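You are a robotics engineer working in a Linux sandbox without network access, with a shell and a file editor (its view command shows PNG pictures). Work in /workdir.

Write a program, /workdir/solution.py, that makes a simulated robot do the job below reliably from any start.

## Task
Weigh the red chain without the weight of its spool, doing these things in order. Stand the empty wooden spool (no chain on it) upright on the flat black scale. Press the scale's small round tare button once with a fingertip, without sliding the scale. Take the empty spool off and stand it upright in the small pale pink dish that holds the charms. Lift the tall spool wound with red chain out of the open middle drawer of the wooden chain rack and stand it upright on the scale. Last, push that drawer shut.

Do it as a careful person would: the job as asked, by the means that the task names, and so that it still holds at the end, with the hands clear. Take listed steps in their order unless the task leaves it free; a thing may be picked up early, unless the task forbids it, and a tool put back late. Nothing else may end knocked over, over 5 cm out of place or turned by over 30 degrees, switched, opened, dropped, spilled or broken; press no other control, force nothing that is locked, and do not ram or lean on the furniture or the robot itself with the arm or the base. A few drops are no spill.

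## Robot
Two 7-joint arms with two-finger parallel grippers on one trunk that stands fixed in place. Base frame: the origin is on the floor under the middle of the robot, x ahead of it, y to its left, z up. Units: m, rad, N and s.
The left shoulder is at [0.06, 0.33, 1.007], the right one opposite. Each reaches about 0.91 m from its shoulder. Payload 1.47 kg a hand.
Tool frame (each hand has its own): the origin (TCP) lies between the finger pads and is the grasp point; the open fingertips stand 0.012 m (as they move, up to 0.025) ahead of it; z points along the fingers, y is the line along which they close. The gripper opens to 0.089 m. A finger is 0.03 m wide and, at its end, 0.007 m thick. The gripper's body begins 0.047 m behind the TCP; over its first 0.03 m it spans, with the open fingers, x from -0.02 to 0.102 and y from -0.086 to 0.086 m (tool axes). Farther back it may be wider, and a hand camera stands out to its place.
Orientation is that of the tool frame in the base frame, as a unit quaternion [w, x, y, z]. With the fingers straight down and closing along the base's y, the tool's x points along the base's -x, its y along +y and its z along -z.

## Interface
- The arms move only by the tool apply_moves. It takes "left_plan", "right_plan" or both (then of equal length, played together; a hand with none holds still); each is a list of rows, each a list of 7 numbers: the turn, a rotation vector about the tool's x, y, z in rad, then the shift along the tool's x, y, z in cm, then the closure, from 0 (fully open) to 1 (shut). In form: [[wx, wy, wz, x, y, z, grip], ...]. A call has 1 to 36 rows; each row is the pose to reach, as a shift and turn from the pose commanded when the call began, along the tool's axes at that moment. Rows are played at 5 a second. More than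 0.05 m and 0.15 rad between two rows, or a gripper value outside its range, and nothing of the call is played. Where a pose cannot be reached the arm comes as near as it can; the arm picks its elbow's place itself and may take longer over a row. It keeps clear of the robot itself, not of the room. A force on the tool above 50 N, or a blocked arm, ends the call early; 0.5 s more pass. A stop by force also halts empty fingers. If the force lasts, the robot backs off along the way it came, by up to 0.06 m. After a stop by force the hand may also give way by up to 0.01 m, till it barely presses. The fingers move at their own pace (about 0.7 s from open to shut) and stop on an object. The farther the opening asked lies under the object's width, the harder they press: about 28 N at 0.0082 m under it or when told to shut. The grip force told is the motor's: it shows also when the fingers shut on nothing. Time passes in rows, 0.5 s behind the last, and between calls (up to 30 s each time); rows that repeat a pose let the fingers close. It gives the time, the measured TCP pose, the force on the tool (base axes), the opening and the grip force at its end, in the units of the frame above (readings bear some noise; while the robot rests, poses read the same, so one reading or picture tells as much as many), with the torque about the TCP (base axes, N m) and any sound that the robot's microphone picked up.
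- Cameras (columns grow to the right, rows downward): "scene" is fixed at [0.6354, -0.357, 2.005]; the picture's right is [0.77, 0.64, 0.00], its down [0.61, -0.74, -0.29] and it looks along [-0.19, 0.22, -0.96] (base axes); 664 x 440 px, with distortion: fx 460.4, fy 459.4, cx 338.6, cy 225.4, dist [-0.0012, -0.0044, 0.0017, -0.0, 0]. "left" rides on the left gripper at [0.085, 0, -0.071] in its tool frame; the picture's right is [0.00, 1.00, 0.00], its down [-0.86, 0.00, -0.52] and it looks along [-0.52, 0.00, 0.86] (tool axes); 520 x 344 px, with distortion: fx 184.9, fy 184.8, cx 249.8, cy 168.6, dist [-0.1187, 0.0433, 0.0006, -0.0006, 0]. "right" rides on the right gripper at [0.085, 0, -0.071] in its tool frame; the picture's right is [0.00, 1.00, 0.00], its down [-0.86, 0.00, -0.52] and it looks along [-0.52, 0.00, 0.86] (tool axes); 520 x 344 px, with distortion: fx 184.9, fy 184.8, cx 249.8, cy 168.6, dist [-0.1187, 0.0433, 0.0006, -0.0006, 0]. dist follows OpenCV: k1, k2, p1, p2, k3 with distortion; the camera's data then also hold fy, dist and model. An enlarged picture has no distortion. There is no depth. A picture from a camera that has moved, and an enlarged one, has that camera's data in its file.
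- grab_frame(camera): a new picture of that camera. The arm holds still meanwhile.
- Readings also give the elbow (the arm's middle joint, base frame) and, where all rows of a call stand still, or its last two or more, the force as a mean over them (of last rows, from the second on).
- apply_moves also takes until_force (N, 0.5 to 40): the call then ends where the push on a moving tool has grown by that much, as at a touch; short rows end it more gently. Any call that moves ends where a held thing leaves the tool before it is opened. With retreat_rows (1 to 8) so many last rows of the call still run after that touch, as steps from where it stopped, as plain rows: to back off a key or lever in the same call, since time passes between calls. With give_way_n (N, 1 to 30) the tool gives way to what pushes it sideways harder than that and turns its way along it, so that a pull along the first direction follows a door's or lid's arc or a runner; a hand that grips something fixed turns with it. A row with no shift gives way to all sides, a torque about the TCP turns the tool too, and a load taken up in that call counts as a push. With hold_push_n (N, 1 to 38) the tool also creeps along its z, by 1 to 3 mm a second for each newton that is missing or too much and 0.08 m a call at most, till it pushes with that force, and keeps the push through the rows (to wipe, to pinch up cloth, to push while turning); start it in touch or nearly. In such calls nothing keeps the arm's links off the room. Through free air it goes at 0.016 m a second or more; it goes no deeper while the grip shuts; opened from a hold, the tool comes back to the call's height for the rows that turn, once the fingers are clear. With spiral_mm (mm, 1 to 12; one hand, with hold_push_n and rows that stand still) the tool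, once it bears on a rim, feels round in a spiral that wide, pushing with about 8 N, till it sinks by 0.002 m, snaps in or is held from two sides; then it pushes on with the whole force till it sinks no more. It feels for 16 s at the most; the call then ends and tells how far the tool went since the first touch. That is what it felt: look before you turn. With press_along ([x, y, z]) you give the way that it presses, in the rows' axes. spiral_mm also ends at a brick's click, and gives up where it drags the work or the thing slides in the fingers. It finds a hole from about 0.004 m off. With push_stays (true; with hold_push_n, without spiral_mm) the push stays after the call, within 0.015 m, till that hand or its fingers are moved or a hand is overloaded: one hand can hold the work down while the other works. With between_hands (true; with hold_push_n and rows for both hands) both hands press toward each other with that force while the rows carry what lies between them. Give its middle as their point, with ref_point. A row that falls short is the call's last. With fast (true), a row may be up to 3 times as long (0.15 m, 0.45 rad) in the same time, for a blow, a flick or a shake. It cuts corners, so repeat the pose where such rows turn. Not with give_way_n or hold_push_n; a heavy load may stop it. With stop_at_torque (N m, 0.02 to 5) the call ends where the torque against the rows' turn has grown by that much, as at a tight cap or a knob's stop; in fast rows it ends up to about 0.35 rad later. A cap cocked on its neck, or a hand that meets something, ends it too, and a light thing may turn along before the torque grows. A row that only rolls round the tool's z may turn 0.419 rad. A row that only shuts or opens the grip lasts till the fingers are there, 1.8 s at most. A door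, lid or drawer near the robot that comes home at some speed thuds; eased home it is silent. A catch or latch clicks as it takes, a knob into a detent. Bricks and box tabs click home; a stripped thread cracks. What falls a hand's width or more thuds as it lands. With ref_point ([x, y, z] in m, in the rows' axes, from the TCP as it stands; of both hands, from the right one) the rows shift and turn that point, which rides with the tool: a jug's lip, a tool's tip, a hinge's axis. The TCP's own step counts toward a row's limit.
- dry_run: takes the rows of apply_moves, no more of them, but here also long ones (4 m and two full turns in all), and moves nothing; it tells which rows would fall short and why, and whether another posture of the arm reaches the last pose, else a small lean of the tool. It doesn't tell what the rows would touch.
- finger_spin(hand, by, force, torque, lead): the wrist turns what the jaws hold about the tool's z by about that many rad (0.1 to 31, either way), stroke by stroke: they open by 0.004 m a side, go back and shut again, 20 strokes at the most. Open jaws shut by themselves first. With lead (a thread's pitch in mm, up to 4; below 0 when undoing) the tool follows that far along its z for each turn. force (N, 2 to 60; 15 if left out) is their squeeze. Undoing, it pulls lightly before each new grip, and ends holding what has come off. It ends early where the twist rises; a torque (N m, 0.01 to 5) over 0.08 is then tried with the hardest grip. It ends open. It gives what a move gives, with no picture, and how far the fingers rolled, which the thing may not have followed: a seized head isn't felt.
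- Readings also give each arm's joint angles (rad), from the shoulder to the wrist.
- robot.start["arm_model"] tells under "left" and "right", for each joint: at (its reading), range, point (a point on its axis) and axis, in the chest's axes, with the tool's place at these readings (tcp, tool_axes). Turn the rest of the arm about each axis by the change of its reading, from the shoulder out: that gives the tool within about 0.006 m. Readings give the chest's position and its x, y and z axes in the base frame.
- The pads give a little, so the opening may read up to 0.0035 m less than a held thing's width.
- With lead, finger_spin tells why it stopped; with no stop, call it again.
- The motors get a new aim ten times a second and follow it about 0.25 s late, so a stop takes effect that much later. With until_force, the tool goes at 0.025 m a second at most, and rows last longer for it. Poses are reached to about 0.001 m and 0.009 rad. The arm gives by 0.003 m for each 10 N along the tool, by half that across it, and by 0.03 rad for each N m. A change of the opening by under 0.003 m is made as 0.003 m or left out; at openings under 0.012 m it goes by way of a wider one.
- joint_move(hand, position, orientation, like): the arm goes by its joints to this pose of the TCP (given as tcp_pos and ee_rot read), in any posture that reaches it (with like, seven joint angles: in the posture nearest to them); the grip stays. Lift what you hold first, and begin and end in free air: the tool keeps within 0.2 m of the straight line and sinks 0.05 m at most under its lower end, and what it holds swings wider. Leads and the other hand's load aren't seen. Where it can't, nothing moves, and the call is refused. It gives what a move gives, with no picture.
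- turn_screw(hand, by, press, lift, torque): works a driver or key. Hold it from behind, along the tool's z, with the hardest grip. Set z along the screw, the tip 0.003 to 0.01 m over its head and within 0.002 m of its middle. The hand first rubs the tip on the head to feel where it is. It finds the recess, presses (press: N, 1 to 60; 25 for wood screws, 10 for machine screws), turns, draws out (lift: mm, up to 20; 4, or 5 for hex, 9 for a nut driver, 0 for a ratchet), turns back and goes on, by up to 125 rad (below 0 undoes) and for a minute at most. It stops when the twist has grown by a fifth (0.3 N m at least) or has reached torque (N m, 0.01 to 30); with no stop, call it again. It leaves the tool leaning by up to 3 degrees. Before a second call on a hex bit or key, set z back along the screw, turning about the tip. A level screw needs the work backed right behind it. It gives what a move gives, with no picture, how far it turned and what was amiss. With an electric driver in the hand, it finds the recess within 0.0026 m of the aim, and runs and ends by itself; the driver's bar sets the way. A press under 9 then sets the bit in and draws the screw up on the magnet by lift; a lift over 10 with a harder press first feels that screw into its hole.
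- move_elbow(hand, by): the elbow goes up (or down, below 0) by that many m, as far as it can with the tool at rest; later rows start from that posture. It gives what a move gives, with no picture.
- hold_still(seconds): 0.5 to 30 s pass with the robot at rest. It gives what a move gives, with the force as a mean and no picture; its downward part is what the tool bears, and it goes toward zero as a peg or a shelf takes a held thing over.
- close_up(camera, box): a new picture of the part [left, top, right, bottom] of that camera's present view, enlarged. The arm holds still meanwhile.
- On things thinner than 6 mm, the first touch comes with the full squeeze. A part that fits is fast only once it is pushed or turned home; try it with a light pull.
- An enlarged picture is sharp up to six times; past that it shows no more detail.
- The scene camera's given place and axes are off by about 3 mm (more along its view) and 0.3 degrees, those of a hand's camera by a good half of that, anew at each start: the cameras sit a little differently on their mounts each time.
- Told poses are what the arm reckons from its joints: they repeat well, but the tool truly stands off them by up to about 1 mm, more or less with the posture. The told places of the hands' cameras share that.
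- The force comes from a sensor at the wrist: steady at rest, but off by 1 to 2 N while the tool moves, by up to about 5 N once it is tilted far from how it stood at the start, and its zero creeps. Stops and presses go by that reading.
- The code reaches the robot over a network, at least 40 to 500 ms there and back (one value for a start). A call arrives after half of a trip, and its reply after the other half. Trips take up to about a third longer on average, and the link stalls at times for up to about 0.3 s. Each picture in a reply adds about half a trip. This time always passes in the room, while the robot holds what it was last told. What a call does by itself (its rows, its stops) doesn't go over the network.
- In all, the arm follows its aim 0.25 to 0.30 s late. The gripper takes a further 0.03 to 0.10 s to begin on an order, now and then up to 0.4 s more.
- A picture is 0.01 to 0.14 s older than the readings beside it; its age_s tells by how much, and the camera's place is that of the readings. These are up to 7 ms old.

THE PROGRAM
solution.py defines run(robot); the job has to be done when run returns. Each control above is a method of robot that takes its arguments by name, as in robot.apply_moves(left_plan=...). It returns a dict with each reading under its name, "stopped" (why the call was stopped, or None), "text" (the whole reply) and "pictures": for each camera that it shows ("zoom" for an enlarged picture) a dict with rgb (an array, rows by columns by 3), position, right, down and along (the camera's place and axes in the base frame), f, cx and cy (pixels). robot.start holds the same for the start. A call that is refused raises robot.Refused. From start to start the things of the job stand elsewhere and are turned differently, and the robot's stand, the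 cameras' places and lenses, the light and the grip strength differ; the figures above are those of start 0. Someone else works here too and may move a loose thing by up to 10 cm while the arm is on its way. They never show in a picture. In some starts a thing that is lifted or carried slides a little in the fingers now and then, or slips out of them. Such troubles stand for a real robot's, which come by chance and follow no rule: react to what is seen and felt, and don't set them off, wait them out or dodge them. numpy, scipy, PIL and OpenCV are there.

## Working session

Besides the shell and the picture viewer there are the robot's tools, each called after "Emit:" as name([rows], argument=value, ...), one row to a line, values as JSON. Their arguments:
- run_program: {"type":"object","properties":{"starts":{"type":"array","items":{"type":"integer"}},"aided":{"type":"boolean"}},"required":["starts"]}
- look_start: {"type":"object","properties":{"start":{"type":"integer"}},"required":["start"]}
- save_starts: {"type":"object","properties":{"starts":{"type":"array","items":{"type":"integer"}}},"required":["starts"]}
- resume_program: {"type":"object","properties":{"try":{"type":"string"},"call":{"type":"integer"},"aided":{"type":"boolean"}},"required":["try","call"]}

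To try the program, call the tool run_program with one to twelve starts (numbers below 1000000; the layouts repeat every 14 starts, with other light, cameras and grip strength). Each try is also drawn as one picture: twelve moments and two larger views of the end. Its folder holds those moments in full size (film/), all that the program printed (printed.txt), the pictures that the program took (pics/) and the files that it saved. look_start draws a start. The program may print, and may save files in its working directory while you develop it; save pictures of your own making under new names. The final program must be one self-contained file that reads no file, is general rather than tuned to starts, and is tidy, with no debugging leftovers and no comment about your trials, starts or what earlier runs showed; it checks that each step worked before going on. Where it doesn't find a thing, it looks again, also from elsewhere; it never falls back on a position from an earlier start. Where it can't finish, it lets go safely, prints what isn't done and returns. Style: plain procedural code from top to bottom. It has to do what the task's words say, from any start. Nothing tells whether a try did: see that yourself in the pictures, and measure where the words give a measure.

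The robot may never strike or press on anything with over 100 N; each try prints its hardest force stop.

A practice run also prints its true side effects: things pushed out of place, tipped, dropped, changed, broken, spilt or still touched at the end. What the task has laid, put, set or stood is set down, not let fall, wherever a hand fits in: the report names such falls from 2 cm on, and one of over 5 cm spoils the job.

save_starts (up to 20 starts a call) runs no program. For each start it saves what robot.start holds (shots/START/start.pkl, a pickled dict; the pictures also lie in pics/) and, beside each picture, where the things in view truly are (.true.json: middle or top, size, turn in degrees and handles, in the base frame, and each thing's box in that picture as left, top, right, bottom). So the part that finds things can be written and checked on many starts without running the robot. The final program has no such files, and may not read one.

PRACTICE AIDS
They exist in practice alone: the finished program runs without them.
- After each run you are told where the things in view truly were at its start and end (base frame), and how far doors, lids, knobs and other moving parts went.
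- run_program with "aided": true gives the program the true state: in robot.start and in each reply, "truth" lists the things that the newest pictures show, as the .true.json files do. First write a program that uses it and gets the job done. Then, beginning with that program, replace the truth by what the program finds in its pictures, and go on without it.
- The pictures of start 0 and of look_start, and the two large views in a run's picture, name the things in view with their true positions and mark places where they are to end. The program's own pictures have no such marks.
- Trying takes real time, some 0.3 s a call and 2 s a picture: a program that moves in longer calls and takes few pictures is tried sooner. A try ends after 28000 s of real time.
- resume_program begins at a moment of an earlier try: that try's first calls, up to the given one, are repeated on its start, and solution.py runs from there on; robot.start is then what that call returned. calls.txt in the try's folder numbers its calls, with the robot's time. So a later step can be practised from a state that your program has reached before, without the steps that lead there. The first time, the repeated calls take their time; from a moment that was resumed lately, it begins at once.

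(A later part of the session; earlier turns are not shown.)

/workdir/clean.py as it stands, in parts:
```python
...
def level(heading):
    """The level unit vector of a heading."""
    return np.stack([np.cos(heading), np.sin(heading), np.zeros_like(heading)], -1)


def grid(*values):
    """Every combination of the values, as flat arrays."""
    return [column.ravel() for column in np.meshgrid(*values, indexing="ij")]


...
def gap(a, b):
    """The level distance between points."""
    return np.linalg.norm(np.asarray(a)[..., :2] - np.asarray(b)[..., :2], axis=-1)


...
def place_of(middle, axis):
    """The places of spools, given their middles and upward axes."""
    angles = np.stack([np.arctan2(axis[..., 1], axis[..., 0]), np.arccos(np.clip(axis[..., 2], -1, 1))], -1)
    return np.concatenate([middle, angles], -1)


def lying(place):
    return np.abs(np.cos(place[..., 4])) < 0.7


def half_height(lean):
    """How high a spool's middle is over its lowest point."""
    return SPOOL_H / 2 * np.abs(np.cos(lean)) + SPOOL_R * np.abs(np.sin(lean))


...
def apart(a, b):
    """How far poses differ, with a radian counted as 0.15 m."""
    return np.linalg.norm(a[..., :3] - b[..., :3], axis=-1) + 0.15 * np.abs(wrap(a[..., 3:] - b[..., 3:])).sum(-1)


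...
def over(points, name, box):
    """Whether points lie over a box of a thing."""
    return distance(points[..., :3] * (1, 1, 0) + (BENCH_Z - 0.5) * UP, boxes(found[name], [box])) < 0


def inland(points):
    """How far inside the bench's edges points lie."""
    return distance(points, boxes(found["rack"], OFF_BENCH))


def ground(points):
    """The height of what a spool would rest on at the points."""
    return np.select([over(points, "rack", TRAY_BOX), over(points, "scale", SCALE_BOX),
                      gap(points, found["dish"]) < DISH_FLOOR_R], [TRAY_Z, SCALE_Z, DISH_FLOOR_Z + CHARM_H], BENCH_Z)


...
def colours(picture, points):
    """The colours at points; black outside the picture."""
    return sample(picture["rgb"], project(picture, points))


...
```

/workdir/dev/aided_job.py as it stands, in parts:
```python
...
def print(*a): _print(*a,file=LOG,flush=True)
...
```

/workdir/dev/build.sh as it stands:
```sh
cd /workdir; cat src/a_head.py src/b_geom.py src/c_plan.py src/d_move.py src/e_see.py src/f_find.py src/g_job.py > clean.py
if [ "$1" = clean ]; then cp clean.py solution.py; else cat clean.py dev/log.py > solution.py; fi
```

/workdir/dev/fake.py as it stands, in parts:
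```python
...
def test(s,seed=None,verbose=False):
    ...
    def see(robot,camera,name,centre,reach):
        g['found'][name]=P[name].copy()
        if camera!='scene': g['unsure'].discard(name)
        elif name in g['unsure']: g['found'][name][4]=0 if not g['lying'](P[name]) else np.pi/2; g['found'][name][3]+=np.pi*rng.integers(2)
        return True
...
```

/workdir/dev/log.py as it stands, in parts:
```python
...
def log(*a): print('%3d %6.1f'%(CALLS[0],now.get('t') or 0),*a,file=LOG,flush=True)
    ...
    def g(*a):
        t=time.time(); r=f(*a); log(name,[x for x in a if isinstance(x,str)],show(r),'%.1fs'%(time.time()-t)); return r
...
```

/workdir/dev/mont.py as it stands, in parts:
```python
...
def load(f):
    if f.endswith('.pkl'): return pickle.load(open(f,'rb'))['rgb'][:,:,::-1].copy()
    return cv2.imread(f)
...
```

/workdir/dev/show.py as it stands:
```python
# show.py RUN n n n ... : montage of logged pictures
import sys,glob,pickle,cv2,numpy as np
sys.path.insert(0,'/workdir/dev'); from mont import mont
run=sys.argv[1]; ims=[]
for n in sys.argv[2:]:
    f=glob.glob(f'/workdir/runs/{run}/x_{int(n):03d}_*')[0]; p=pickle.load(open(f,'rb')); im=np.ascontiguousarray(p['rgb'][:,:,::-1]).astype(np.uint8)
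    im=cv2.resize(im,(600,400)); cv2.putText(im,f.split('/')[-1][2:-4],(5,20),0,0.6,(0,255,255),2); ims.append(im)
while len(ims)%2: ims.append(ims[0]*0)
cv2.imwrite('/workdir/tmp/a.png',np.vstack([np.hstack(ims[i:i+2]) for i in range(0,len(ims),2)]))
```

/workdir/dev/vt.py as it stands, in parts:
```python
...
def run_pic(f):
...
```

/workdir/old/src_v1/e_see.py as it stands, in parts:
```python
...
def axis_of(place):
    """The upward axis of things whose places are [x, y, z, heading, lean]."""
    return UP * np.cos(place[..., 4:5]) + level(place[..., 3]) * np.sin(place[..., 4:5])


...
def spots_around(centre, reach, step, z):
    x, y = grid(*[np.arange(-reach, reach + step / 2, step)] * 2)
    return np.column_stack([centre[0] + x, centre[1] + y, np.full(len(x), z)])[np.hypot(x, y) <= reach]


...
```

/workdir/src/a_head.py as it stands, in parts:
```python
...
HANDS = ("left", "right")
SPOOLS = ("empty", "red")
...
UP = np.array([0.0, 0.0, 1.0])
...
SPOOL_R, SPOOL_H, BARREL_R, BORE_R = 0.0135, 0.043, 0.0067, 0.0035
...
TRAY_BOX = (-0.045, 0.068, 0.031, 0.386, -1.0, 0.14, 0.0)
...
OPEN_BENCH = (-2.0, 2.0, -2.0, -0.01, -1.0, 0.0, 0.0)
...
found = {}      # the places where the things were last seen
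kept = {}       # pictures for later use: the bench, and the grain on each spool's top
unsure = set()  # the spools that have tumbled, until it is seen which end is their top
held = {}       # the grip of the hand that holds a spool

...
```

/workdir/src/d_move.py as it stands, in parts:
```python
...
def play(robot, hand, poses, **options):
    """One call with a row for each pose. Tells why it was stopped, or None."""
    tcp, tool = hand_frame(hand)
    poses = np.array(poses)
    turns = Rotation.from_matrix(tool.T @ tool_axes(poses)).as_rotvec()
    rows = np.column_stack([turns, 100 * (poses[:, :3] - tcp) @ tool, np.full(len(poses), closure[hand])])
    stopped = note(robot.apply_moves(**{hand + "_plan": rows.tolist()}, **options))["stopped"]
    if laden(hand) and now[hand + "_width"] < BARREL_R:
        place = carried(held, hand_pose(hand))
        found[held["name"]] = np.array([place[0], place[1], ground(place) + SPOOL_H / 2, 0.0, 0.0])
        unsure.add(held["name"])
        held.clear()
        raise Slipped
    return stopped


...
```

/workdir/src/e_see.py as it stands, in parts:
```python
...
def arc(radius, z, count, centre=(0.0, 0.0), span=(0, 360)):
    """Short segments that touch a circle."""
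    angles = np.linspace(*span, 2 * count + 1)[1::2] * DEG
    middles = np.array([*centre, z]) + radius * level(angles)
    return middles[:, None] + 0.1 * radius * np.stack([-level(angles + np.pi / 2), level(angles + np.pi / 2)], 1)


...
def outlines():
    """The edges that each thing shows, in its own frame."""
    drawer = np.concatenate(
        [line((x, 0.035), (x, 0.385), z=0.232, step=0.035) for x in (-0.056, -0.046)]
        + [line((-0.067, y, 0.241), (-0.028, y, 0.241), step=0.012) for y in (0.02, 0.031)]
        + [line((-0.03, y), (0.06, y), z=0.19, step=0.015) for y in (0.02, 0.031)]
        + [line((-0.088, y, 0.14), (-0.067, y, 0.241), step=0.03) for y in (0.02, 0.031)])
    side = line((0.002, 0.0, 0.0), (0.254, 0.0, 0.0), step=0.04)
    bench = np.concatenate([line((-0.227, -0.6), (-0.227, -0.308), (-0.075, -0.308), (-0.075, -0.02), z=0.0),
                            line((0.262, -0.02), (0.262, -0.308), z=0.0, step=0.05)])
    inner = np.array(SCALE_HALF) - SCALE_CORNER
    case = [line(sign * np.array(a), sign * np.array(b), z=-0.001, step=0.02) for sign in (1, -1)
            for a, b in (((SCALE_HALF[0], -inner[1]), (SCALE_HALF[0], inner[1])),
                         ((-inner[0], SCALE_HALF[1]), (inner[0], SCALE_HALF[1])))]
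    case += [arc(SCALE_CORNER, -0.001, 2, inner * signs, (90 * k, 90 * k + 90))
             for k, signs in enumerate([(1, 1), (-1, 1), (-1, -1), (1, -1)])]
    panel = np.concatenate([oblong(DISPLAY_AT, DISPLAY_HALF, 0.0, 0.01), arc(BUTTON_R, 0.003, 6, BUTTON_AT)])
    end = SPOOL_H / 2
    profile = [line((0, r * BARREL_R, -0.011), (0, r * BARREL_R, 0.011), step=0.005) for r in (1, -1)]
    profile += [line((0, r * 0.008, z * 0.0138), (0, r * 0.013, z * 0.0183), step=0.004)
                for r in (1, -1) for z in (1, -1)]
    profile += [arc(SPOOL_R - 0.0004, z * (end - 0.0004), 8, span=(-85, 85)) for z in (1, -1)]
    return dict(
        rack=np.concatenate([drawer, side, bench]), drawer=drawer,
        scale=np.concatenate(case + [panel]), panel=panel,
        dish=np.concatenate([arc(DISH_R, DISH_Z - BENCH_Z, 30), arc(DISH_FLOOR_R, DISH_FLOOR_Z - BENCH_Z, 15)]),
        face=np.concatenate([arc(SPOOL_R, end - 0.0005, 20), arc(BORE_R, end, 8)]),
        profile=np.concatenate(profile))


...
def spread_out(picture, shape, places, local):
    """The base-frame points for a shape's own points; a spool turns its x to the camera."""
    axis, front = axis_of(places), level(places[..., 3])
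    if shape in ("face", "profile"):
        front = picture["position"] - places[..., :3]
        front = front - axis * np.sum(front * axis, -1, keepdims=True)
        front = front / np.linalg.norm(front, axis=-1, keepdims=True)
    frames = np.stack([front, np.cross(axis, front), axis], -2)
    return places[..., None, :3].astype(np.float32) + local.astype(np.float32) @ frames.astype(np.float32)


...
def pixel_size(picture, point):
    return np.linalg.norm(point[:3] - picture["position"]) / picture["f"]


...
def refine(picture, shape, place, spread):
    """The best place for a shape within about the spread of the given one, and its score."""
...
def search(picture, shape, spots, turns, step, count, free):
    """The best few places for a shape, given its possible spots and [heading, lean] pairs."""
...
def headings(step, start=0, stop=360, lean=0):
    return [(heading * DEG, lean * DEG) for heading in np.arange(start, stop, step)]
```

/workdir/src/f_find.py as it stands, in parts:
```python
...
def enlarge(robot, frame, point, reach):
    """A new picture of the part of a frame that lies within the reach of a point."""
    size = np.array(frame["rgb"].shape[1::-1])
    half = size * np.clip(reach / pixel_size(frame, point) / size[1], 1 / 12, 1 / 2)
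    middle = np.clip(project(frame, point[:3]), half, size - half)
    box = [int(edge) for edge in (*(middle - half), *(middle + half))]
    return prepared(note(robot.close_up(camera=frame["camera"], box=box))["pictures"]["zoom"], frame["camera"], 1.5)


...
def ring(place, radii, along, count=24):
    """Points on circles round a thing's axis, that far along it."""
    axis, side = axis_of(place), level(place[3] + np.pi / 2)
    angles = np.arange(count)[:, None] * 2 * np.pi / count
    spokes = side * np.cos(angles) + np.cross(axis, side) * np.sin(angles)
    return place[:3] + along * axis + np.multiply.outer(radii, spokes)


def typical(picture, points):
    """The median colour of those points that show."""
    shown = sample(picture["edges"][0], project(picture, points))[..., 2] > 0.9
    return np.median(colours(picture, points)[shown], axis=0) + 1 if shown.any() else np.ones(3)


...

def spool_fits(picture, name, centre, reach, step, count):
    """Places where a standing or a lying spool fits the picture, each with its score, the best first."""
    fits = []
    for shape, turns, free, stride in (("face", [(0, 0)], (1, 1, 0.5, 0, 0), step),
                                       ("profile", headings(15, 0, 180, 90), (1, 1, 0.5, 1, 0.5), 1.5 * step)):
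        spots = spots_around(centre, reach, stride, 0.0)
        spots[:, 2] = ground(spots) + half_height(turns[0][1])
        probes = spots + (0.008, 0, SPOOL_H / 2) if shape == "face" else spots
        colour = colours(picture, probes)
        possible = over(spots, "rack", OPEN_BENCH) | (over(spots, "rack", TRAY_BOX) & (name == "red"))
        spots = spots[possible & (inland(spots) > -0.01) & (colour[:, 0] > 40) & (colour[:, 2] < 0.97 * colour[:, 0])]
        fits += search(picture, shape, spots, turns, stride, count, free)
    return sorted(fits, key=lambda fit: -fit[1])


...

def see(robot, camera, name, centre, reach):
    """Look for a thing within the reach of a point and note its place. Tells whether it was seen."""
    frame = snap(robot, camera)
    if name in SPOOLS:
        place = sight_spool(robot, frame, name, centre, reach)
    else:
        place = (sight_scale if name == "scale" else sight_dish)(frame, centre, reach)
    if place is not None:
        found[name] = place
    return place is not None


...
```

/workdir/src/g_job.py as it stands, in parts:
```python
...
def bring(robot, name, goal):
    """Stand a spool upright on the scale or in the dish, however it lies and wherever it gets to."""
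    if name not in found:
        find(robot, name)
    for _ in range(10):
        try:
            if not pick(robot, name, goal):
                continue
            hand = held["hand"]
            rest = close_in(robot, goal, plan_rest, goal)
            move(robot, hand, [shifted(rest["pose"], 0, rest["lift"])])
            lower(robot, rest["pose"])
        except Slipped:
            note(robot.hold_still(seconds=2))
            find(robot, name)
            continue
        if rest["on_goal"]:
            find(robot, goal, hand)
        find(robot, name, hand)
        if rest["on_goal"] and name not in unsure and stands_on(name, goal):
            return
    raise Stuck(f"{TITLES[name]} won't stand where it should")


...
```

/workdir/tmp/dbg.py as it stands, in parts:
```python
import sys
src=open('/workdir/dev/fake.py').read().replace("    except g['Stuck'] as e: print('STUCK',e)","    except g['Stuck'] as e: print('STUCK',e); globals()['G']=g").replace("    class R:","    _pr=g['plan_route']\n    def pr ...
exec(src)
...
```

```bash
cd /workdir && for s in 20 41; do echo == $s; grep -B6 -A400 SLIPPED runs/017_start$s/log.txt | grep -v plan_route | cut -c1-160 | head -44; done
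```

```text
== 20
 16   35.3    move l 7 [ 0.486 -0.265  1.004 -1.206  0.523] miss 1.6 F [-0.2  0.8  1. ] w 0.0488   
 17   38.0    move l 9 [ 0.486 -0.266  0.982 -1.215  0.523] miss 0.9 F [-0.1  0.7  1. ] w 0.0488   
 19   42.4    move l 8 [ 0.486 -0.265  1.028 -1.207  0.524] miss 1.4 F [0.  0.8 0.7] w 0.0268   
 19   42.4 pick ['empty', 'scale'] True 31.9s
 19   42.4 plan_rest ['scale'] ('left', array([0.778, 0.123, 1.001, 0.069, 0.611]), True, np.float64(1.51)) 0.1s
 20   46.3 SLIPPED [ 0.569 -0.198  1.034 -0.882  0.538] stopped in row 7 (left hand): the held thing left the tool; the commanded pose is now the measured one
 23   49.2       fit scene 11 face 0.31 0.28 0.28
 23   49.2       fit scene 11 profile 0.53 0.49 0.40
 24   49.2       fit scene 12 face 0.60 0.60 0.43
 24   49.2       fit scene 12 profile 0.29 0.27 0.25
 25   49.2       fit scene 13 face 0.23 0.21 0.20
 25   49.2       fit scene 13 profile 0.44 0.41 0.36
 26   49.2       fit scene 14 face 0.23 0.20 0.18
 26   49.2       fit scene 14 profile 0.46 0.44 0.33
 27   49.2       fit scene 15 face 0.23 0.22 0.16
 27   49.2       fit scene 15 profile 0.43 0.41 0.37
 28   49.2       fit scene 16 face 0.22 0.21 0.21
 28   49.2       fit scene 16 profile 0.41 0.41 0.38
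 29   49.2       fit scene 17 face 0.17 0.17 0.15
 29   49.2       fit scene 17 profile 0.40 0.40 0.36
 29   49.2 SEE scene empty False pics 10-17 [ 0.568 -0.197  0.961  0.     0.   ] shift 0 unsure err [13. 59.  7.] tilt 90 age 49
 30   61.4    move l 25 [0.28  0.485 1.247 0.607 0.174] miss 1.9 F [ 0.7 -0.3 -0.4] w 0.0   
 32   61.4       fit scene 19 face 0.25 0.25 0.25
 32   61.4       fit scene 19 profile 0.79 0.49 0.40
 33   61.4       fit scene 20 face 0.27 0.23 0.23
 33   61.4       fit scene 20 profile 0.86 0.86 0.85
 33   61.4 SEE scene empty True pics 18-20 [ 0.553 -0.253  0.954  1.965  1.582] shift 57 unsure err [-2.  3.  0.] tilt 90 age 61
 33   61.4 plan_grip ['empty', 'scale'] ('right', array([ 0.563, -0.276,  0.972,  5.106, -0.524]), 0.039, np.float64(1.37)) 1.4s
 35   72.1    move r 15 [ 0.551 -0.248  1.031 -1.173 -0.524] miss 1.7 F [0.5 0.9 0.6] w 0.0392   
 37   72.1       fit right 22 face 0.23 0.22 0.10
 37   72.1       fit right 22 profile 0.73 0.35 0.28
 38   72.1       fit right 23 face 0.11 0.11 0.11
 38   72.1       fit right 23 profile 0.36 0.33 0.32
 38   72.1 likeness [] 0.23938787 0.0s
 38   72.1 SEE right empty True pics 21-23 [ 0.556 -0.252  0.955  1.959  1.602] shift 3  err [1. 4. 1.] tilt 90 age 72
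 38   72.1 plan_grip ['empty', 'scale'] ('right', array([ 0.546, -0.229,  0.972,  1.959, -0.524]), 0.039, np.float64(1.6)) 0.8s
 39   82.0    move r 29 [ 0.558 -0.257  1.032  1.955 -0.523] miss 1.1 F [ 0.  -0.3  0.3] w 0.0392   
 41   82.0       fit right 25 face 0.18 0.18 0.17
 41   82.0       fit right 25 profile 0.59 0.32 0.29
 42   82.0       fit right 26 face 0.27 0.21 0.21
 42   82.0       fit right 26 profile 0.63 0.39 0.28
 43   82.0       fit right 27 face 0.33 0.33 0.33
 43   82.0 SEE right empty True pics 24-27 [ 0.556 -0.259  0.953  1.972  1.559] shift 7  err [ 1. -3. -1.] tilt 90 age 82
 43   82.0 plan_grip ['empty', 'scale'] ('right', array([ 0.546, -0.236,  0.971,  1.972, -0.524]), 0.039, np.float64(1.36)) 0.8s
== 41
 68  123.2 SEE left red True pics 27-28 [0.647 0.101 1.102 0.    0.   ] shift 0  err [ 1. -1. -7.] tilt 0 age 123
 68  123.2 plan_grip ['red', 'scale'] ('left', array([0.65 , 0.101, 1.131, 0.007, 0.349]), 0.039, np.float64(1.33)) 0.6s
 69  123.2       fit left 29 drawer 0.88 0.63 0.58
 70  133.4    move l 21 [0.65  0.1   1.152 0.008 0.348] miss 1.5 F [ 0.2 -0.2 -0.1] w 0.0389   
 71  135.8    move l 9 [0.65  0.102 1.133 0.008 0.348] miss 2.0 F [ 0.1 -0.2  0. ] w 0.0389   
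 73  138.8    move l 4 [0.649 0.101 1.152 0.009 0.354] miss 2.1 F [0.3 1.7 0. ] w 0.0268   
 74  141.0 SLIPPED [ 0.642  0.068  1.209 -0.04   0.578] stopped in row 8 (left hand): the held thing left the tool; the commanded pose is now the measured one
 75  144.8    move l 16 [ 0.644 -0.104  1.208 -0.251  0.699] miss 1.4 F [ 0.1 -0.2 -0.3] w 0.0   
 78  147.4       fit scene 31 face 0.77 0.76 0.69
 78  147.4       fit scene 31 profile 0.50 0.50 0.48
 79  147.4       fit scene 32 face 0.64 0.63 0.18
 79  147.4       fit scene 32 profile 0.47 0.38 0.38
 80  147.4       fit scene 33 face 0.74 0.30 0.30
 80  147.4       fit scene 33 profile 0.41 0.39 0.38
 81  147.4       fit scene 34 face 0.62 0.28 0.28
 81  147.4       fit scene 34 profile 0.49 0.42 0.38
 82  147.4       fit scene 35 face 0.74 0.32 0.23
 82  147.4       fit scene 35 profile 0.47 0.40 0.36
 83  147.4       fit scene 36 face 0.64 0.26 0.25
 83  147.4       fit scene 36 profile 0.49 0.44 0.42
 84  147.4       fit scene 37 face 0.70 0.70 0.25
 84  147.4       fit scene 37 profile 0.39 0.39 0.32
 84  147.4 SEE scene red False pics 30-37 [0.647 0.068 1.102 0.    0.   ] shift 0 unsure err [ 36. -13.   9.] tilt 90 age 147
 85  154.8    move l 21 [0.283 0.486 1.246 0.61  0.172] miss 2.7 F [ 0.1 -0.1 -0.2] w 0.0   
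 87  154.8       fit scene 39 face 0.77 0.77 0.70
 87  154.8       fit scene 39 profile 0.51 0.50 0.48
 88  154.8       fit scene 40 face 0.76 0.35 0.25
 88  154.8       fit scene 40 profile 0.48 0.39 0.32
 89  154.8       fit scene 41 face 0.74 0.30 0.27
 89  154.8       fit scene 41 profile 0.39 0.34 0.34
 90  154.8       fit scene 42 face 0.63 0.63 0.31
 90  154.8       fit scene 42 profile 0.42 0.41 0.38
 91  154.8       fit scene 43 face 0.62 0.31 0.29
 91  154.8       fit scene 43 profile 0.46 0.38 0.37
 92  154.8       fit scene 44 face 0.71 0.32 0.28
 92  154.8       fit scene 44 profile 0.43 0.32 0.31
 93  154.8       fit scene 45 face 0.64 0.64 0.30
 93  154.8       fit scene 45 profile 0.49 0.45 0.40
 93  154.8 SEE scene red False pics 38-45 [0.647 0.068 1.102 0.    0.   ] shift 0 unsure err [ 36. -13.   9.] tilt 90 age 155
 95  163.6    move l 17 [0.528 0.067 1.255 0.004 0.73 ] miss 3.1 F [ 0.2 -0.1 -0.3] w 0.0888   
 97  163.6       fit left 47 face 0.64 0.59 0.21
 97  163.6       fit left 47 profile 0.38 0.37 0.33
 98  163.6       fit left 48 face 0.64 0.29 0.26
 98  163.6       fit left 48 profile 0.41 0.35 0.33
```

```bash
cd /workdir && grep -v "plan_route\|   fit" runs/017_start20/log.txt | cut -c1-160 | sed -n '28,46p'; grep "SEE\|likeness" runs/017_start20/log.txt | tail -12 | cut -c1-140; grep "SEE" runs/017_start41/log.txt | tail -9 | cut -c1-100
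```

```text
 39   82.0    move r 29 [ 0.558 -0.257  1.032  1.955 -0.523] miss 1.1 F [ 0.  -0.3  0.3] w 0.0392   
 43   82.0 SEE right empty True pics 24-27 [ 0.556 -0.259  0.953  1.972  1.559] shift 7  err [ 1. -3. -1.] tilt 90 age 82
 43   82.0 plan_grip ['empty', 'scale'] ('right', array([ 0.546, -0.236,  0.971,  1.972, -0.524]), 0.039, np.float64(1.36)) 0.8s
 44   88.4    move r 7 [ 0.546 -0.236  0.993  1.97  -0.523] miss 0.9 F [ 0.  -0.2 -0.4] w 0.0392   
 45   91.0    move r 9 [ 0.546 -0.235  0.971  1.97  -0.523] miss 0.7 F [ 0.  -0.3  0.2] w 0.0392   
 47   95.1    move r 8 [ 0.546 -0.236  1.018  1.971 -0.523] miss 1.1 F [-0.1  0.  -0.1] w 0.0268   
 47   95.1 pick ['empty', 'scale'] True 44.4s
 47   95.1 plan_rest ['scale'] ('right', array([0.763, 0.095, 1.005, 1.256, 1.047]), True, np.float64(2.59)) 0.1s
 48  102.6    move r 26 [0.749 0.053 1.035 1.258 1.043] miss 1.5 F [ 0.   1.  -0.1] w 0.0268   
 49  102.6 SEE right scale True pics 28-28 [0.764 0.112 0.958 5.222 0.   ] shift 2  err [-2.  0.  9.] tilt 0 age 103
 49  102.6    in hand off [-0.8 -0.5  1.8] tilt 178 age 103
 49  102.6 plan_rest ['scale'] ('right', array([0.764, 0.094, 1.005, 1.254, 1.047]), True, np.float64(2.59)) 0.1s
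 50  105.3    move r 5 [0.764 0.094 1.034 1.251 1.052] miss 1.8 F [-0.3  1.2 -0.1] w 0.0268   
 51  107.4    move r 6 [0.764 0.094 1.017 1.251 1.049] miss 1.3 F [-0.3  0.9  0.4] w 0.0268   
 52  111.9    move r 23 [0.764 0.093 1.004 1.25  1.047] miss 8.9 F [-0.3  0.9  1.3] w 0.0268 stopped in row 19 (right hand): the forc  
 54  116.4    move r 9 [0.754 0.065 1.065 1.254 1.047] miss 0.6 F [-0.3  1.2  0.1] w 0.0387   
 55  116.4 SEE right scale True pics 29-29 [0.765 0.113 0.958 5.229 0.   ] shift 1  err [-1.  1.  9.] tilt 0 age 116
 62  116.4 SEE right empty False pics 30-36 [ 0.77   0.11   0.979 -1.891  0.   ] shift 0  err [ 1.  0. -1.] tilt 180 age 116
 64  116.4 SEE scene empty True pics 37-38 [0.768 0.113 0.979 0.    0.   ] shift 3  err [-1.  3. -1.] tilt 180 age 116
 84  165.2 SEE right dish True pics 44-44 [ 0.834 -0.123  0.94   0.     0.   ] shift 1  err [ -0.   2. -12.] tilt 0 age 165
 90  178.8 SEE right dish True pics 45-45 [ 0.834 -0.123  0.94   0.     0.   ] shift 0  err [ -0.   2. -12.] tilt 0 age 179
 92  178.8 SEE right empty True pics 46-47 [ 0.833 -0.121  0.967  0.     0.   ] shift 2  err [-1. -0. -1.] tilt 180 age 179
 97  192.4 SEE left red True pics 48-49 [0.645 0.401 1.102 0.    0.   ]   err [-1. -1. -7.] tilt 0 age 192
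101  198.0 SEE left red True pics 50-51 [0.645 0.401 1.102 0.    0.   ] shift 1  err [-1. -1. -7.] tilt 0 age 198
109  225.4 SEE left scale True pics 53-53 [0.766 0.111 0.958 5.233 0.   ] shift 3  err [-0. -1.  9.] tilt 0 age 225
115  239.1 SEE left scale True pics 54-54 [0.765 0.111 0.958 5.226 0.   ] shift 1  err [-1. -1.  9.] tilt 0 age 239
117  239.1 SEE left red True pics 55-56 [0.784 0.118 0.979 0.    0.   ] shift 3  err [-1.  0. -8.] tilt 0 age 239
125  266.2 SEE scene dish True pics 58-58 [ 0.833 -0.123  0.94   0.     0.   ] shift 1  err [-1.  2. -4.] tilt None age 266
127  266.2 SEE scene empty True pics 59-60 [ 0.832 -0.118  0.967  0.     0.   ] shift 4  err [-2.  3. -1.] tilt 180 age 266
128  266.2 SEE scene scale True pics 61-61 [0.764 0.114 0.958 5.217 0.   ] shift 3  err [-2.  2.  9.] tilt 0 age 266
130  266.2 SEE scene red True pics 62-63 [0.783 0.121 0.979 0.    0.   ] shift 3  err [-2.  3. -8.] tilt 0 age 266
 93  154.8 SEE scene red False pics 38-45 [0.647 0.068 1.102 0.    0.   ] shift 0 unsure err [ 36. -
102  163.6 SEE left red False pics 46-52 [0.647 0.068 1.102 0.    0.   ] shift 0 unsure err [ 36. -1
110  167.4 SEE left red False pics 53-59 [0.647 0.068 1.102 0.    0.   ] shift 0 unsure err [ 36. -1
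118  170.8 SEE left red False pics 60-66 [0.647 0.068 1.102 0.    0.   ] shift 0 unsure err [ 36. -1
126  174.3 SEE left red False pics 67-73 [0.647 0.068 1.102 0.    0.   ] shift 0 unsure err [ 36. -1
136  185.0 SEE right red False pics 74-80 [0.647 0.068 1.102 0.    0.   ] shift 0 unsure err [ 36. -
142  189.3 SEE right red False pics 81-85 [0.647 0.068 1.102 0.    0.   ] shift 0 unsure err [ 36. -
150  193.9 SEE right red False pics 86-92 [0.647 0.068 1.102 0.    0.   ] shift 0 unsure err [ 36. -
155  198.8 SEE right red False pics 93-96 [0.647 0.068 1.102 0.    0.   ] shift 0 unsure err [ 36. -
```

```bash
cd /workdir && python dev/show.py 017_start41 30 31 46 47
```

```text
(no output)
```

View /workdir/tmp/a.png

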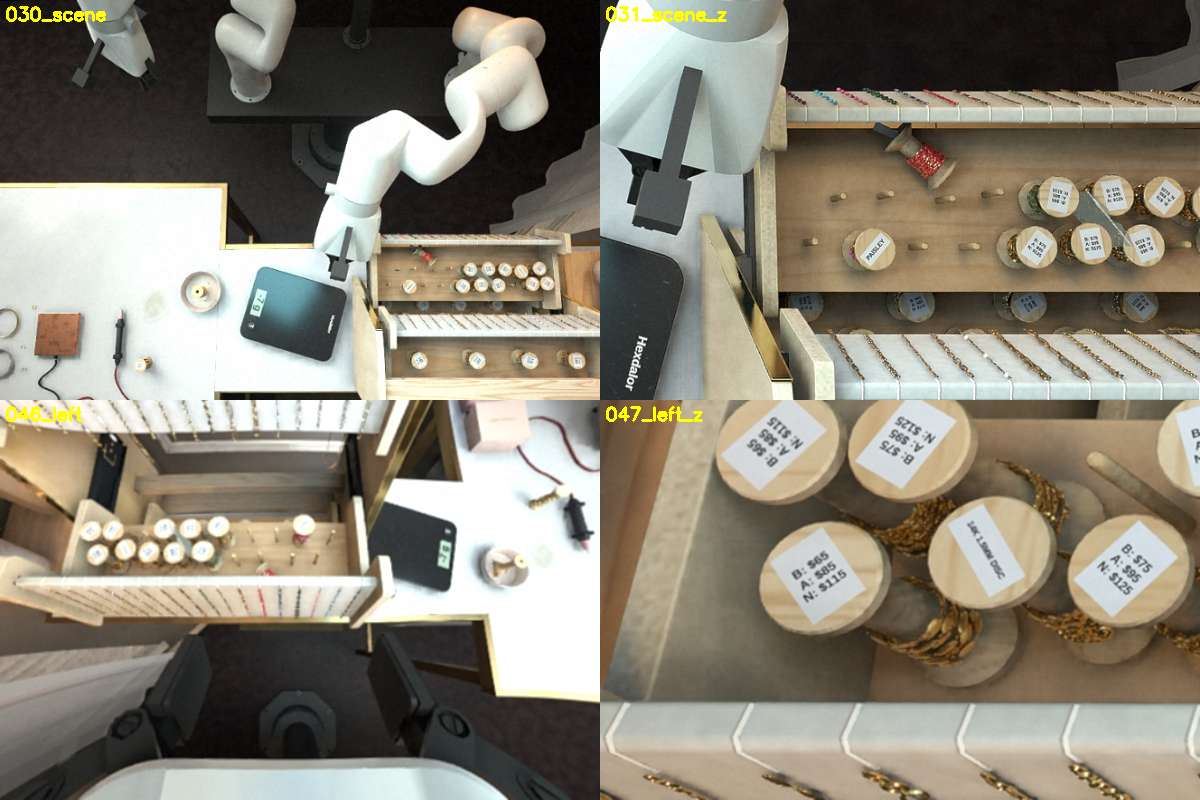

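```bash
cd /workdir && python dev/show.py 017_start20 8 22 25 31; grep "fit.* 3[1-6] " runs/017_start20/log.txt | head -4; grep -c SLIPPED runs/017*/log.txt | tr '\n' ' '; python -c "
import pickle;s=pickle.load(open('shots/0/start.pkl','rb'));print(s['arm_model']['left']['range'])"
```

```text
 57  116.4       fit right 31 face 0.27 0.19 0.13
 57  116.4       fit right 31 profile 0.33 0.29 0.23
 58  116.4       fit right 32 face 0.26 0.16 0.14
 58  116.4       fit right 32 profile 0.41 0.32 0.32
runs/017_start20/log.txt:1 runs/017_start26/log.txt:0 runs/017_start35/log.txt:1 runs/017_start36/log.txt:0 runs/017_start41/log.txt:1 runs/017_start42/log.txt:0 [[-3.05433, 3.05433], [-2.02458, 2.05949], [-3.05433, 3.05433], [-0.05236, 3.15905], [-3.05433, 3.05433], [-1.65806, 3.10669], [-3.05433, 3.05433]]
```

View /workdir/tmp/a.png

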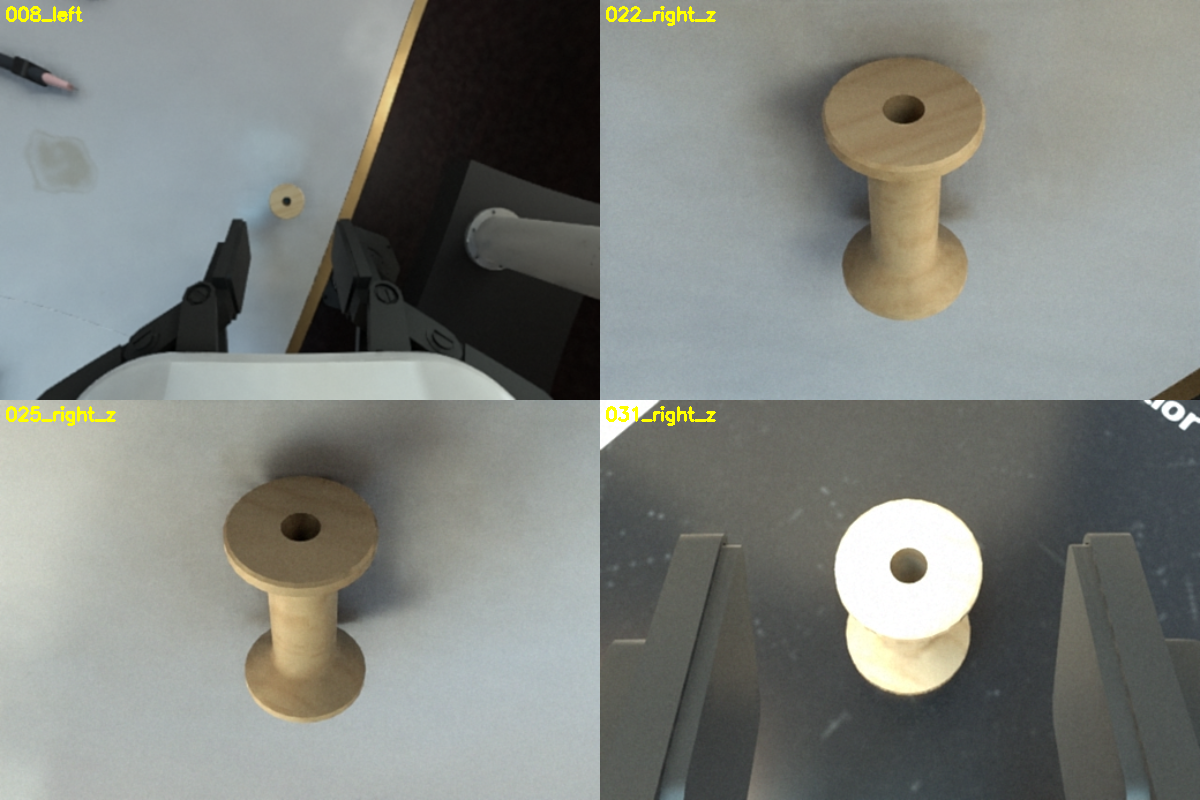

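```bash
cd /workdir && cat > tmp/t9.py <<'E'
exec(open('/workdir/dev/vt.py').read())
import re
def L(run,n): return run_pic(glob.glob(f'/workdir/runs/{run}/x_{n:03d}_*')[0])
for run,a,b in(('017_start20',30,31),('015_start25',25,26),('015_start25',30,31),('017_start20',37,38)):
    for n in(a,b):
        p,P=L(run,n); f=p['state']['found']['empty']; c=colours(p,ring(f,[0.006,0.009],SPOOL_H/2)).reshape(-1,3); print(run,n,np.median(c,0),np.median(colours(p,ring(f,[0.03],-SPOOL_H/2)).reshape(-1,3),0),p['rgb'].mean())
# how often is the face washed out in hand zooms on the scale
for f in sorted(glob.glob('/workdir/runs/01[567]*/log.txt')):
    run=f.split('/')[-2]; out=[]
    for m in re.finditer(r'SEE (left|right) (empty|red) True pics (\d+)-(\d+) \[([^\]]*)\]',open(f).read()):
        pl=np.array(m[5].split(),float)
        if lying(pl): continue
        p=pickle.load(open(glob.glob(f'/workdir/runs/{run}/x_{int(m[4]):03d}_*')[0],'rb')); p['rgb']=np.float32(p['rgb'])
        c=np.median(colours(p,ring(pl,[0.006,0.009],SPOOL_H/2)).reshape(-1,3),0); out.append('%s%.2f:%d/%d'%(m[2][0],pl[2],c[0],c[2]))
    print(run,*out)
E
OMP_NUM_THREADS=1 python tmp/t9.py
```

```text
017_start20 30 [236.009 229.875 190.516] [49.603 51.342 49.884] 127.08498
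017_start20 31 [254.592 254.601 254.25 ] [73.441 75.823 73.643] 98.86741
015_start25 25 [185.658 172.918 139.879] [34.806 34.848 34.098] 99.50761
015_start25 26 [213.949 204.326 168.537] [45.697 44.656 44.403] 61.51795
015_start25 30 [165.664 152.629 122.188] [56.926 64.482 66.073] 118.30806
015_start25 31 [147.139 132.664 103.605] [44.225 54.491 56.672] 68.550964
017_start20 37 [180.    169.036 138.959] [32.891 36.648 36.255] 93.26036
017_start20 38 [183.69  168.509 135.353] [34.312 37.379 37.457] 92.9952
015_start17 e0.96:177/109 e0.98:211/132 e0.98:227/155 e0.97:204/127 r1.10:208/173 r1.10:194/161 r0.98:198/167
015_start19 e0.96:177/120 e0.98:243/199 e0.98:230/205 e0.97:173/114 r1.10:178/140 r1.10:194/152 r0.98:226/172
015_start25 e0.96:158/112 e0.98:215/174 e0.98:147/104 e0.97:117/81 r1.10:158/126 r1.10:161/130 r0.98:143/113
016_start28 e0.96:155/100 e0.98:198/128 e0.98:193/131 e0.97:166/111 r1.10:180/126 r1.10:163/114 r0.98:197/140
016_start29 e0.96:213/144 e0.98:239/183 e0.98:254/193 e0.97:220/152 r1.10:200/178 r1.10:254/226 r0.96:221/178 r0.96:180/150 r0.98:240/202
016_start30 e0.96:163/113 e0.98:198/149 e0.98:192/142 e0.97:153/106 r1.10:170/132 r1.10:165/130 r0.98:181/139
016_start31 e0.96:131/86 e0.98:177/123 e0.98:174/124 e0.97:128/84 r1.10:143/125 r1.10:141/123 r0.98:183/153
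016_start32 e0.96:190/136 e0.98:199/153 e0.98:215/164 e0.97:198/149 r1.10:189/161 r1.10:201/171 r0.98:185/159
016_start33 e0.96:155/108 e0.98:251/191 e0.98:240/192 e0.97:174/121 r1.10:181/144 r1.10:171/135 r0.98:221/170
016_start34 e0.96:203/151 e0.98:251/193 e0.98:254/220 e0.97:143/101 r1.10:207/166 r1.10:212/169 r0.98:227/193
016_start35 e0.96:195/144 e0.98:248/228
016_start36
016_start37 e0.96:222/143 e0.98:255/208 e0.98:254/216 e0.97:218/140 r1.10:207/161 r1.10:194/152 r0.98:202/150
016_start38 e0.96:165/122 e0.98:219/186 e0.98:223/190 e0.97:161/120 r1.10:161/141 r1.10:162/143 r0.98:171/148
016_start40 e0.96:175/128 e0.98:254/239 e0.98:214/164 e0.97:231/174 r1.10:197/159 r1.10:210/170 r0.96:195/161 r0.96:214/175 r0.98:252/223
017_start20 e0.96:177/129 e0.96:159/117 e0.98:254/220 e0.97:196/145 r1.10:210/191 r1.10:197/179 r0.98:185/166
017_start26 e0.96:142/94 e0.98:184/132 e0.98:189/134 e0.97:176/120 r1.10:183/146 r1.10:174/140 r0.96:142/113 r0.96:163/118 r0.98:174/138
017_start35 e0.96:208/153 e0.98:251/244 e0.97:184/134 r1.10:175/145 r1.10:194/161 r0.98:230/195
017_start36 e0.96:162/104 e0.96:167/107 e0.98:197/128 e0.98:191/126 e0.97:139/90 r1.10:158/115 r1.10:157/116 r0.98:166/126
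017_start41 e0.96:172/118 e0.96:169/115 e0.98:232/158 e0.98:211/144 e0.97:189/129 r1.10:194/160 r1.10:204/169
017_start42 e0.96:204/153 e0.98:202/158 e0.98:183/140 e0.97:157/122 r1.10:172/148 r1.10:188/162 r0.98:228/191
```

```bash
cd /workdir && python - <<'E'
def sub(p,*pairs):
    s=open(p).read()
    for a,b in pairs:
        assert s.count(a)==1,(p,a,s.count(a)); s=s.replace(a,b)
    open(p,'w').write(s)
sub('src/a_head.py',("""unsure = set()  # the spools that have tumbled, until it is seen which end is their top
""","""tumbled = set()  # the spools that have fallen, until their top end is seen again
unsure = set()  # those of them of which no end has been seen yet
"""))
sub('src/d_move.py',("""        unsure.add(held["name"])
""","""        tumbled.add(held["name"])
        unsure.add(held["name"])
"""))
sub('src/e_see.py',("""    profile += [arc(SPOOL_R - 0.0004, z * (end - 0.0004), 8, span=(-85, 85)) for z in (1, -1)]
""","""    far_rim, near_rim = (arc(SPOOL_R - 0.0004, z * (end - 0.0004), 8, span=(-85, 85)) for z in (-1, 1))
    face = np.concatenate([arc(SPOOL_R, end - 0.0005, 20), arc(BORE_R, end, 8)])
"""),("""        face=np.concatenate([arc(SPOOL_R, end - 0.0005, 20), arc(BORE_R, end, 8)]),
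        profile=np.concatenate(profile))""","""        face=face, profile=np.concatenate(profile + [far_rim, near_rim]),
        end_on=np.concatenate([face, far_rim] + [part[part[:, 0, 2] < 0] for part in profile]))"""),
("""    if shape in ("face", "profile"):""","""    if shape in ("face", "profile", "end_on"):"""))
p='src/f_find.py'; s=open(p).read()
a=s.index('def spool_fits'); b=s.index('def see(')
s=s[:a]+'''def wooden(colour):
    """Whether colours are warm enough for wood, or too bright to tell."""
    return (colour[..., 2] < 0.97 * colour[..., 0]) & (colour[..., 0] > 40) | (colour[..., 0] > 245)


def reddish(colour):
    return colour[..., 0] > 1.7 * colour[..., 1] + 10


def facing(picture, place):
    """A spool's place with its axis toward the camera, and the cosine between that axis and the view."""
    view = picture["position"] - place[:3]
    cosine = axis_of(place) @ view / np.linalg.norm(view)
    return place_of(place[:3], axis_of(place) * np.sign(cosine)), abs(cosine)


def spool_fits(picture, name, centre, reach, step, count):
    """Places where a standing or a lying spool fits the picture, each with its score and its rank in its kind."""
    fits = []
    for shape, turns, free, stride in (("face", [(0, 0)], (1, 1, 0.5, 0, 0), step),
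                                       ("profile", headings(15, 0, 180, 90), (1, 1, 0.5, 1, 0.5), 1.5 * step)):
        spots = spots_around(centre, reach, stride, 0.0)
        spots[:, 2] = ground(spots) + half_height(turns[0][1])
        possible = over(spots, "rack", OPEN_BENCH) | (over(spots, "rack", TRAY_BOX) & (name == "red"))
        colour = colours(picture, spots + (0.008, 0, SPOOL_H / 2) if shape == "face" else spots)
        possible &= reddish(colour) if (name, shape) == ("red", "profile") else wooden(colour)
        best = search(picture, shape, spots[possible & (inland(spots) > -0.01)], turns, stride, count, free)
        for rank, (place, score) in enumerate(best):
            place, end_on = facing(picture, place)
            if lying(place) and end_on > 0.45 and score > 0.4:
                place, score = refine(picture, "end_on", place, (0.005, 0.005, 0.002, 0.15, 0.05))
            fits.append((place, score, rank))
    return fits


def is_spool(picture, name, place):
    """Whether the colours at a place are those of that spool: wood, an open bore, and red chain or none."""
    angle, along = grid(np.linspace(-0.7, 0.7, 7), np.linspace(-0.013, 0.013, 14))
    barrel = colours(picture, spread_out(picture, "profile", place, 0.008 * level(angle) + np.outer(along, UP)))
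    barrel_shows = facing(picture, place)[1] < 0.95
    if (barrel_shows or name not in found) and (reddish(barrel).mean() > 0.04) != (name == "red"):
        return False
    if lying(place):
        return wooden(typical(picture, np.concatenate([ring(place, [0.008], end * 0.017) for end in (-1, 1)])))
    wood = typical(picture, ring(place, [0.006, 0.008, 0.0105], SPOOL_H / 2))
    bore = colours(picture, ring(place, [0.0015, 0.0026], SPOOL_H / 2)).sum(-1)
    return wooden(wood) and np.percentile(bore, 25) < 0.5 * wood.sum()


def grain(robot, frame, place):
    """The wood grain on the end of a spool that its axis points to, by radius and angle."""
    picture = enlarge(robot, frame, place[:3] + SPOOL_H / 2 * axis_of(place), 0.016)
    place, _ = refine(picture, "face", place, (0.0015, 0.0015, 0.002, 0, 0))
    points = ring(place, np.arange(0.0045, 0.0125, 0.0002), SPOOL_H / 2, 240)
    shade = np.tile(np.log(colours(picture, points)[..., 1:].sum(-1) + 5), 3)
    detail = cv2.GaussianBlur(shade, (0, 0), 1.2) - cv2.GaussianBlur(shade, (0, 0), 8)
    detail = detail[2:-2, 240:480]
    limit = 2 * np.median(np.abs(detail))
    detail = np.clip(detail, -limit, limit)
    detail -= detail.mean(1, keepdims=True)
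    return detail / (np.linalg.norm(detail) + 1e-9)


def likeness(a, b):
    """How alike two grains are at their best turn: 1 at most."""
    return np.fft.irfft(np.fft.rfft(a) * np.conj(np.fft.rfft(b))).sum(0).max()


def right_way_round(robot, frame, name, place):
    """A spool's place with the axis toward its top end. After a fall, the grain tells the ends apart."""
    agreement = axis_of(place) @ axis_of(found.get(name, place))
    if abs(agreement) < 0.7:
        tumbled.add(name)
        unsure.add(name)
    toward, end_on = facing(frame, place)
    if frame["camera"] in HANDS and end_on > 0.6:
        if name not in kept:
            kept[name] = grain(robot, frame, toward)
        if name in tumbled:
            unsure.discard(name)
            if likeness(kept[name], grain(robot, frame, toward)) < 0.42:
                return place_of(place[:3], -axis_of(toward))
            tumbled.discard(name)
            return toward
    return place if name in unsure else place_of(place[:3], axis_of(place) * np.sign(agreement))


def sight_spool(robot, frame, name, centre, reach):
    """The place of a spool, checked in an enlarged picture, or None."""
    guesses = spool_fits(frame, name, centre, reach, max(0.002, pixel_size(frame, centre)), 5)
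    if frame["camera"] == "scene" and name in unsure:
        guesses += spool_fits(enlarge(robot, frame, found[name], 0.14), name, found[name], 0.22, 0.002, 4)
    other = [found[spool] for spool in SPOOLS if spool != name and spool in found]
    tried, best, best_fit = [], None, 0.5
    for guess, score, _ in sorted(guesses, key=lambda fit: 0.2 * fit[2] - fit[1]):
        if best_fit > 0.68 or len(tried) > 5:
            break
        if score > 0.35 and all(gap(guess, place) > 0.015 for place in other + tried):
            tried.append(guess)
            picture = enlarge(robot, frame, guess, 0.04)
            for place, fit, _ in spool_fits(picture, name, guess, 0.025, 0.0015, 2):
                fit -= 0.08 * lying(place)
                alone = all(gap(place, taken) > 0.02 for taken in other)
                if fit > best_fit and alone and is_spool(picture, name, place):
                    best, best_fit = place, fit
    if best is None:
        return None
    if not lying(best):
        best[2] = ground(best) + SPOOL_H / 2
    return right_way_round(robot, frame, name, best)


'''+s[b:]
s=s.replace("size[1], 1 / 12, 1 / 2)","size[1], 1 / 16, 1 / 2)")
open(p,'w').write(s)
sub('src/g_job.py',('''name not in unsure and stands_on''','''name not in tumbled and stands_on'''))
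sub('dev/fake.py',("""        if camera!='scene': g['unsure'].discard(name)""","""        if camera!='scene': g['unsure'].discard(name); g['tumbled'].discard(name)"""))
E
sh dev/build.sh
cat > tmp/t10.py <<'E'
exec(open('/workdir/dev/vt.py').read())
def L(run,n):
    p,P=run_pic(glob.glob(f'/workdir/runs/{run}/x_{n:03d}_*')[0]); found.clear(); found.update(p['state']['found']); return p,P
G=[]
def enlarge(r,f,*a): return f
for run,n,name in(('017_start20',9,'empty'),('017_start20',20,'empty'),('017_start20',22,'empty'),('017_start20',25,'empty'),('017_start20',31,'empty'),('017_start20',47,'empty'),('015_start25',8,'empty'),('015_start25',19,'empty'),('015_start25',21,'empty'),('015_start25',23,'empty'),('015_start25',26,'empty'),('017_start41',31,'red')):
    p,P=L(run,n); t=[t for t in p['state']['truth'] if t['name']=={'empty':'empty spool','red':'red enamel chain spool'}[name]][0]; c=np.array(t['centre'])
    t0=time.time(); fits=spool_fits(p,name,c,0.025 if n!=31 or name=='empty' else 0.2,0.0015,2); pl,sc,_=max(fits,key=lambda f:f[1] if name=='empty' else f[1]*lying(f[0]))
    print(run,n,p['camera'],['%.2f'%f[1] for f in fits],pl,np.round(1000*(pl[:3]-c),1),is_spool(p,name,pl),'%.2f'%facing(p,pl)[1],round(time.time()-t0,1))
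    if p['camera']!='scene': G.append(grain(None,p,facing(p,pl)[0]))
print(np.array([[likeness(a,b) for a in G] for b in G]).round(2))
E
OMP_NUM_THREADS=1 python tmp/t10.py
```

```text
017_start20 9 left ['0.94', '0.94', '0.24', '0.20'] [ 0.486 -0.265  0.962  0.     0.   ] [-2.  -0.1  0.3] True 1.00 0.0
017_start20 20 scene ['0.27', '0.22', '0.86', '0.86'] [ 0.553 -0.253  0.954  1.967  1.583] [-1.6  3.2 -0.3] True 0.16 0.0
017_start20 22 right ['0.22', '0.20', '0.76', '0.35'] [ 0.556 -0.253  0.954 -1.184  1.614] [ 1.4  2.6 -0.2] True 0.70 0.1
017_start20 25 right ['0.26', '0.18', '0.83', '0.29'] [ 0.556 -0.258  0.954  1.953  1.568] [ 1.1 -2.5 -0.2] True 0.75 0.1
017_start20 31 right ['0.96', '0.29', '0.33', '0.25'] [0.769 0.109 0.98  0.    0.   ] [-0.4 -0.9 -0.2] True 0.95 0.0
017_start20 47 right ['0.84', '0.19', '0.32', '0.29'] [ 0.833 -0.121  0.966  0.     0.   ] [-1.3 -0.4 -2.3] True 1.00 0.1
015_start25 8 right ['0.88', '0.86', '0.24', '0.22'] [ 0.439 -0.471  0.96   0.     0.   ] [-1.3 -0.8 -1.8] True 0.99 0.0
015_start25 19 scene ['0.22', '0.18', '0.88', '0.87'] [ 0.508 -0.402  0.954  2.271  1.561] [-4.   4.5  0.4] True 0.02 0.0
015_start25 21 right ['0.28', '0.23', '0.70', '0.40'] [ 0.511 -0.407  0.953 -0.872  1.501] [-1.3 -0.3 -1.3] True 0.68 0.1
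015_start25 23 right ['0.22', '0.18', '0.82', '0.81'] [ 0.512 -0.406  0.953  2.273  1.567] [ 0.5  0.7 -1.4] True 0.58 0.1
015_start25 26 right ['0.98', '0.28', '0.35', '0.34'] [ 0.606 -0.188  0.979  0.     0.   ] [ 0.2  0.2 -1. ] True 0.91 0.0
017_start41 31 scene ['0.77', '0.66', '0.60', '0.31'] [0.618 0.083 1.092 0.837 1.417] [ 7.2  2.3 -1.2] True 0.02 0.1
[[1.   0.68 0.28 0.11 0.28 0.87 0.13 0.63 0.8 ]
 [0.68 1.   0.22 0.14 0.23 0.48 0.11 0.33 0.4 ]
 [0.28 0.22 1.   0.16 0.6  0.26 0.33 0.2  0.24]
 [0.11 0.14 0.16 1.   0.22 0.14 0.1  0.16 0.15]
 [0.28 0.23 0.6  0.22 1.   0.25 0.3  0.24 0.26]
 [0.87 0.48 0.26 0.14 0.25 1.   0.1  0.68 0.86]
 [0.13 0.11 0.33 0.1  0.3  0.1  1.   0.11 0.15]
 [0.63 0.33 0.2  0.16 0.24 0.68 0.11 1.   0.69]
 [0.8  0.4  0.24 0.15 0.26 0.86 0.15 0.69 1.  ]]
```

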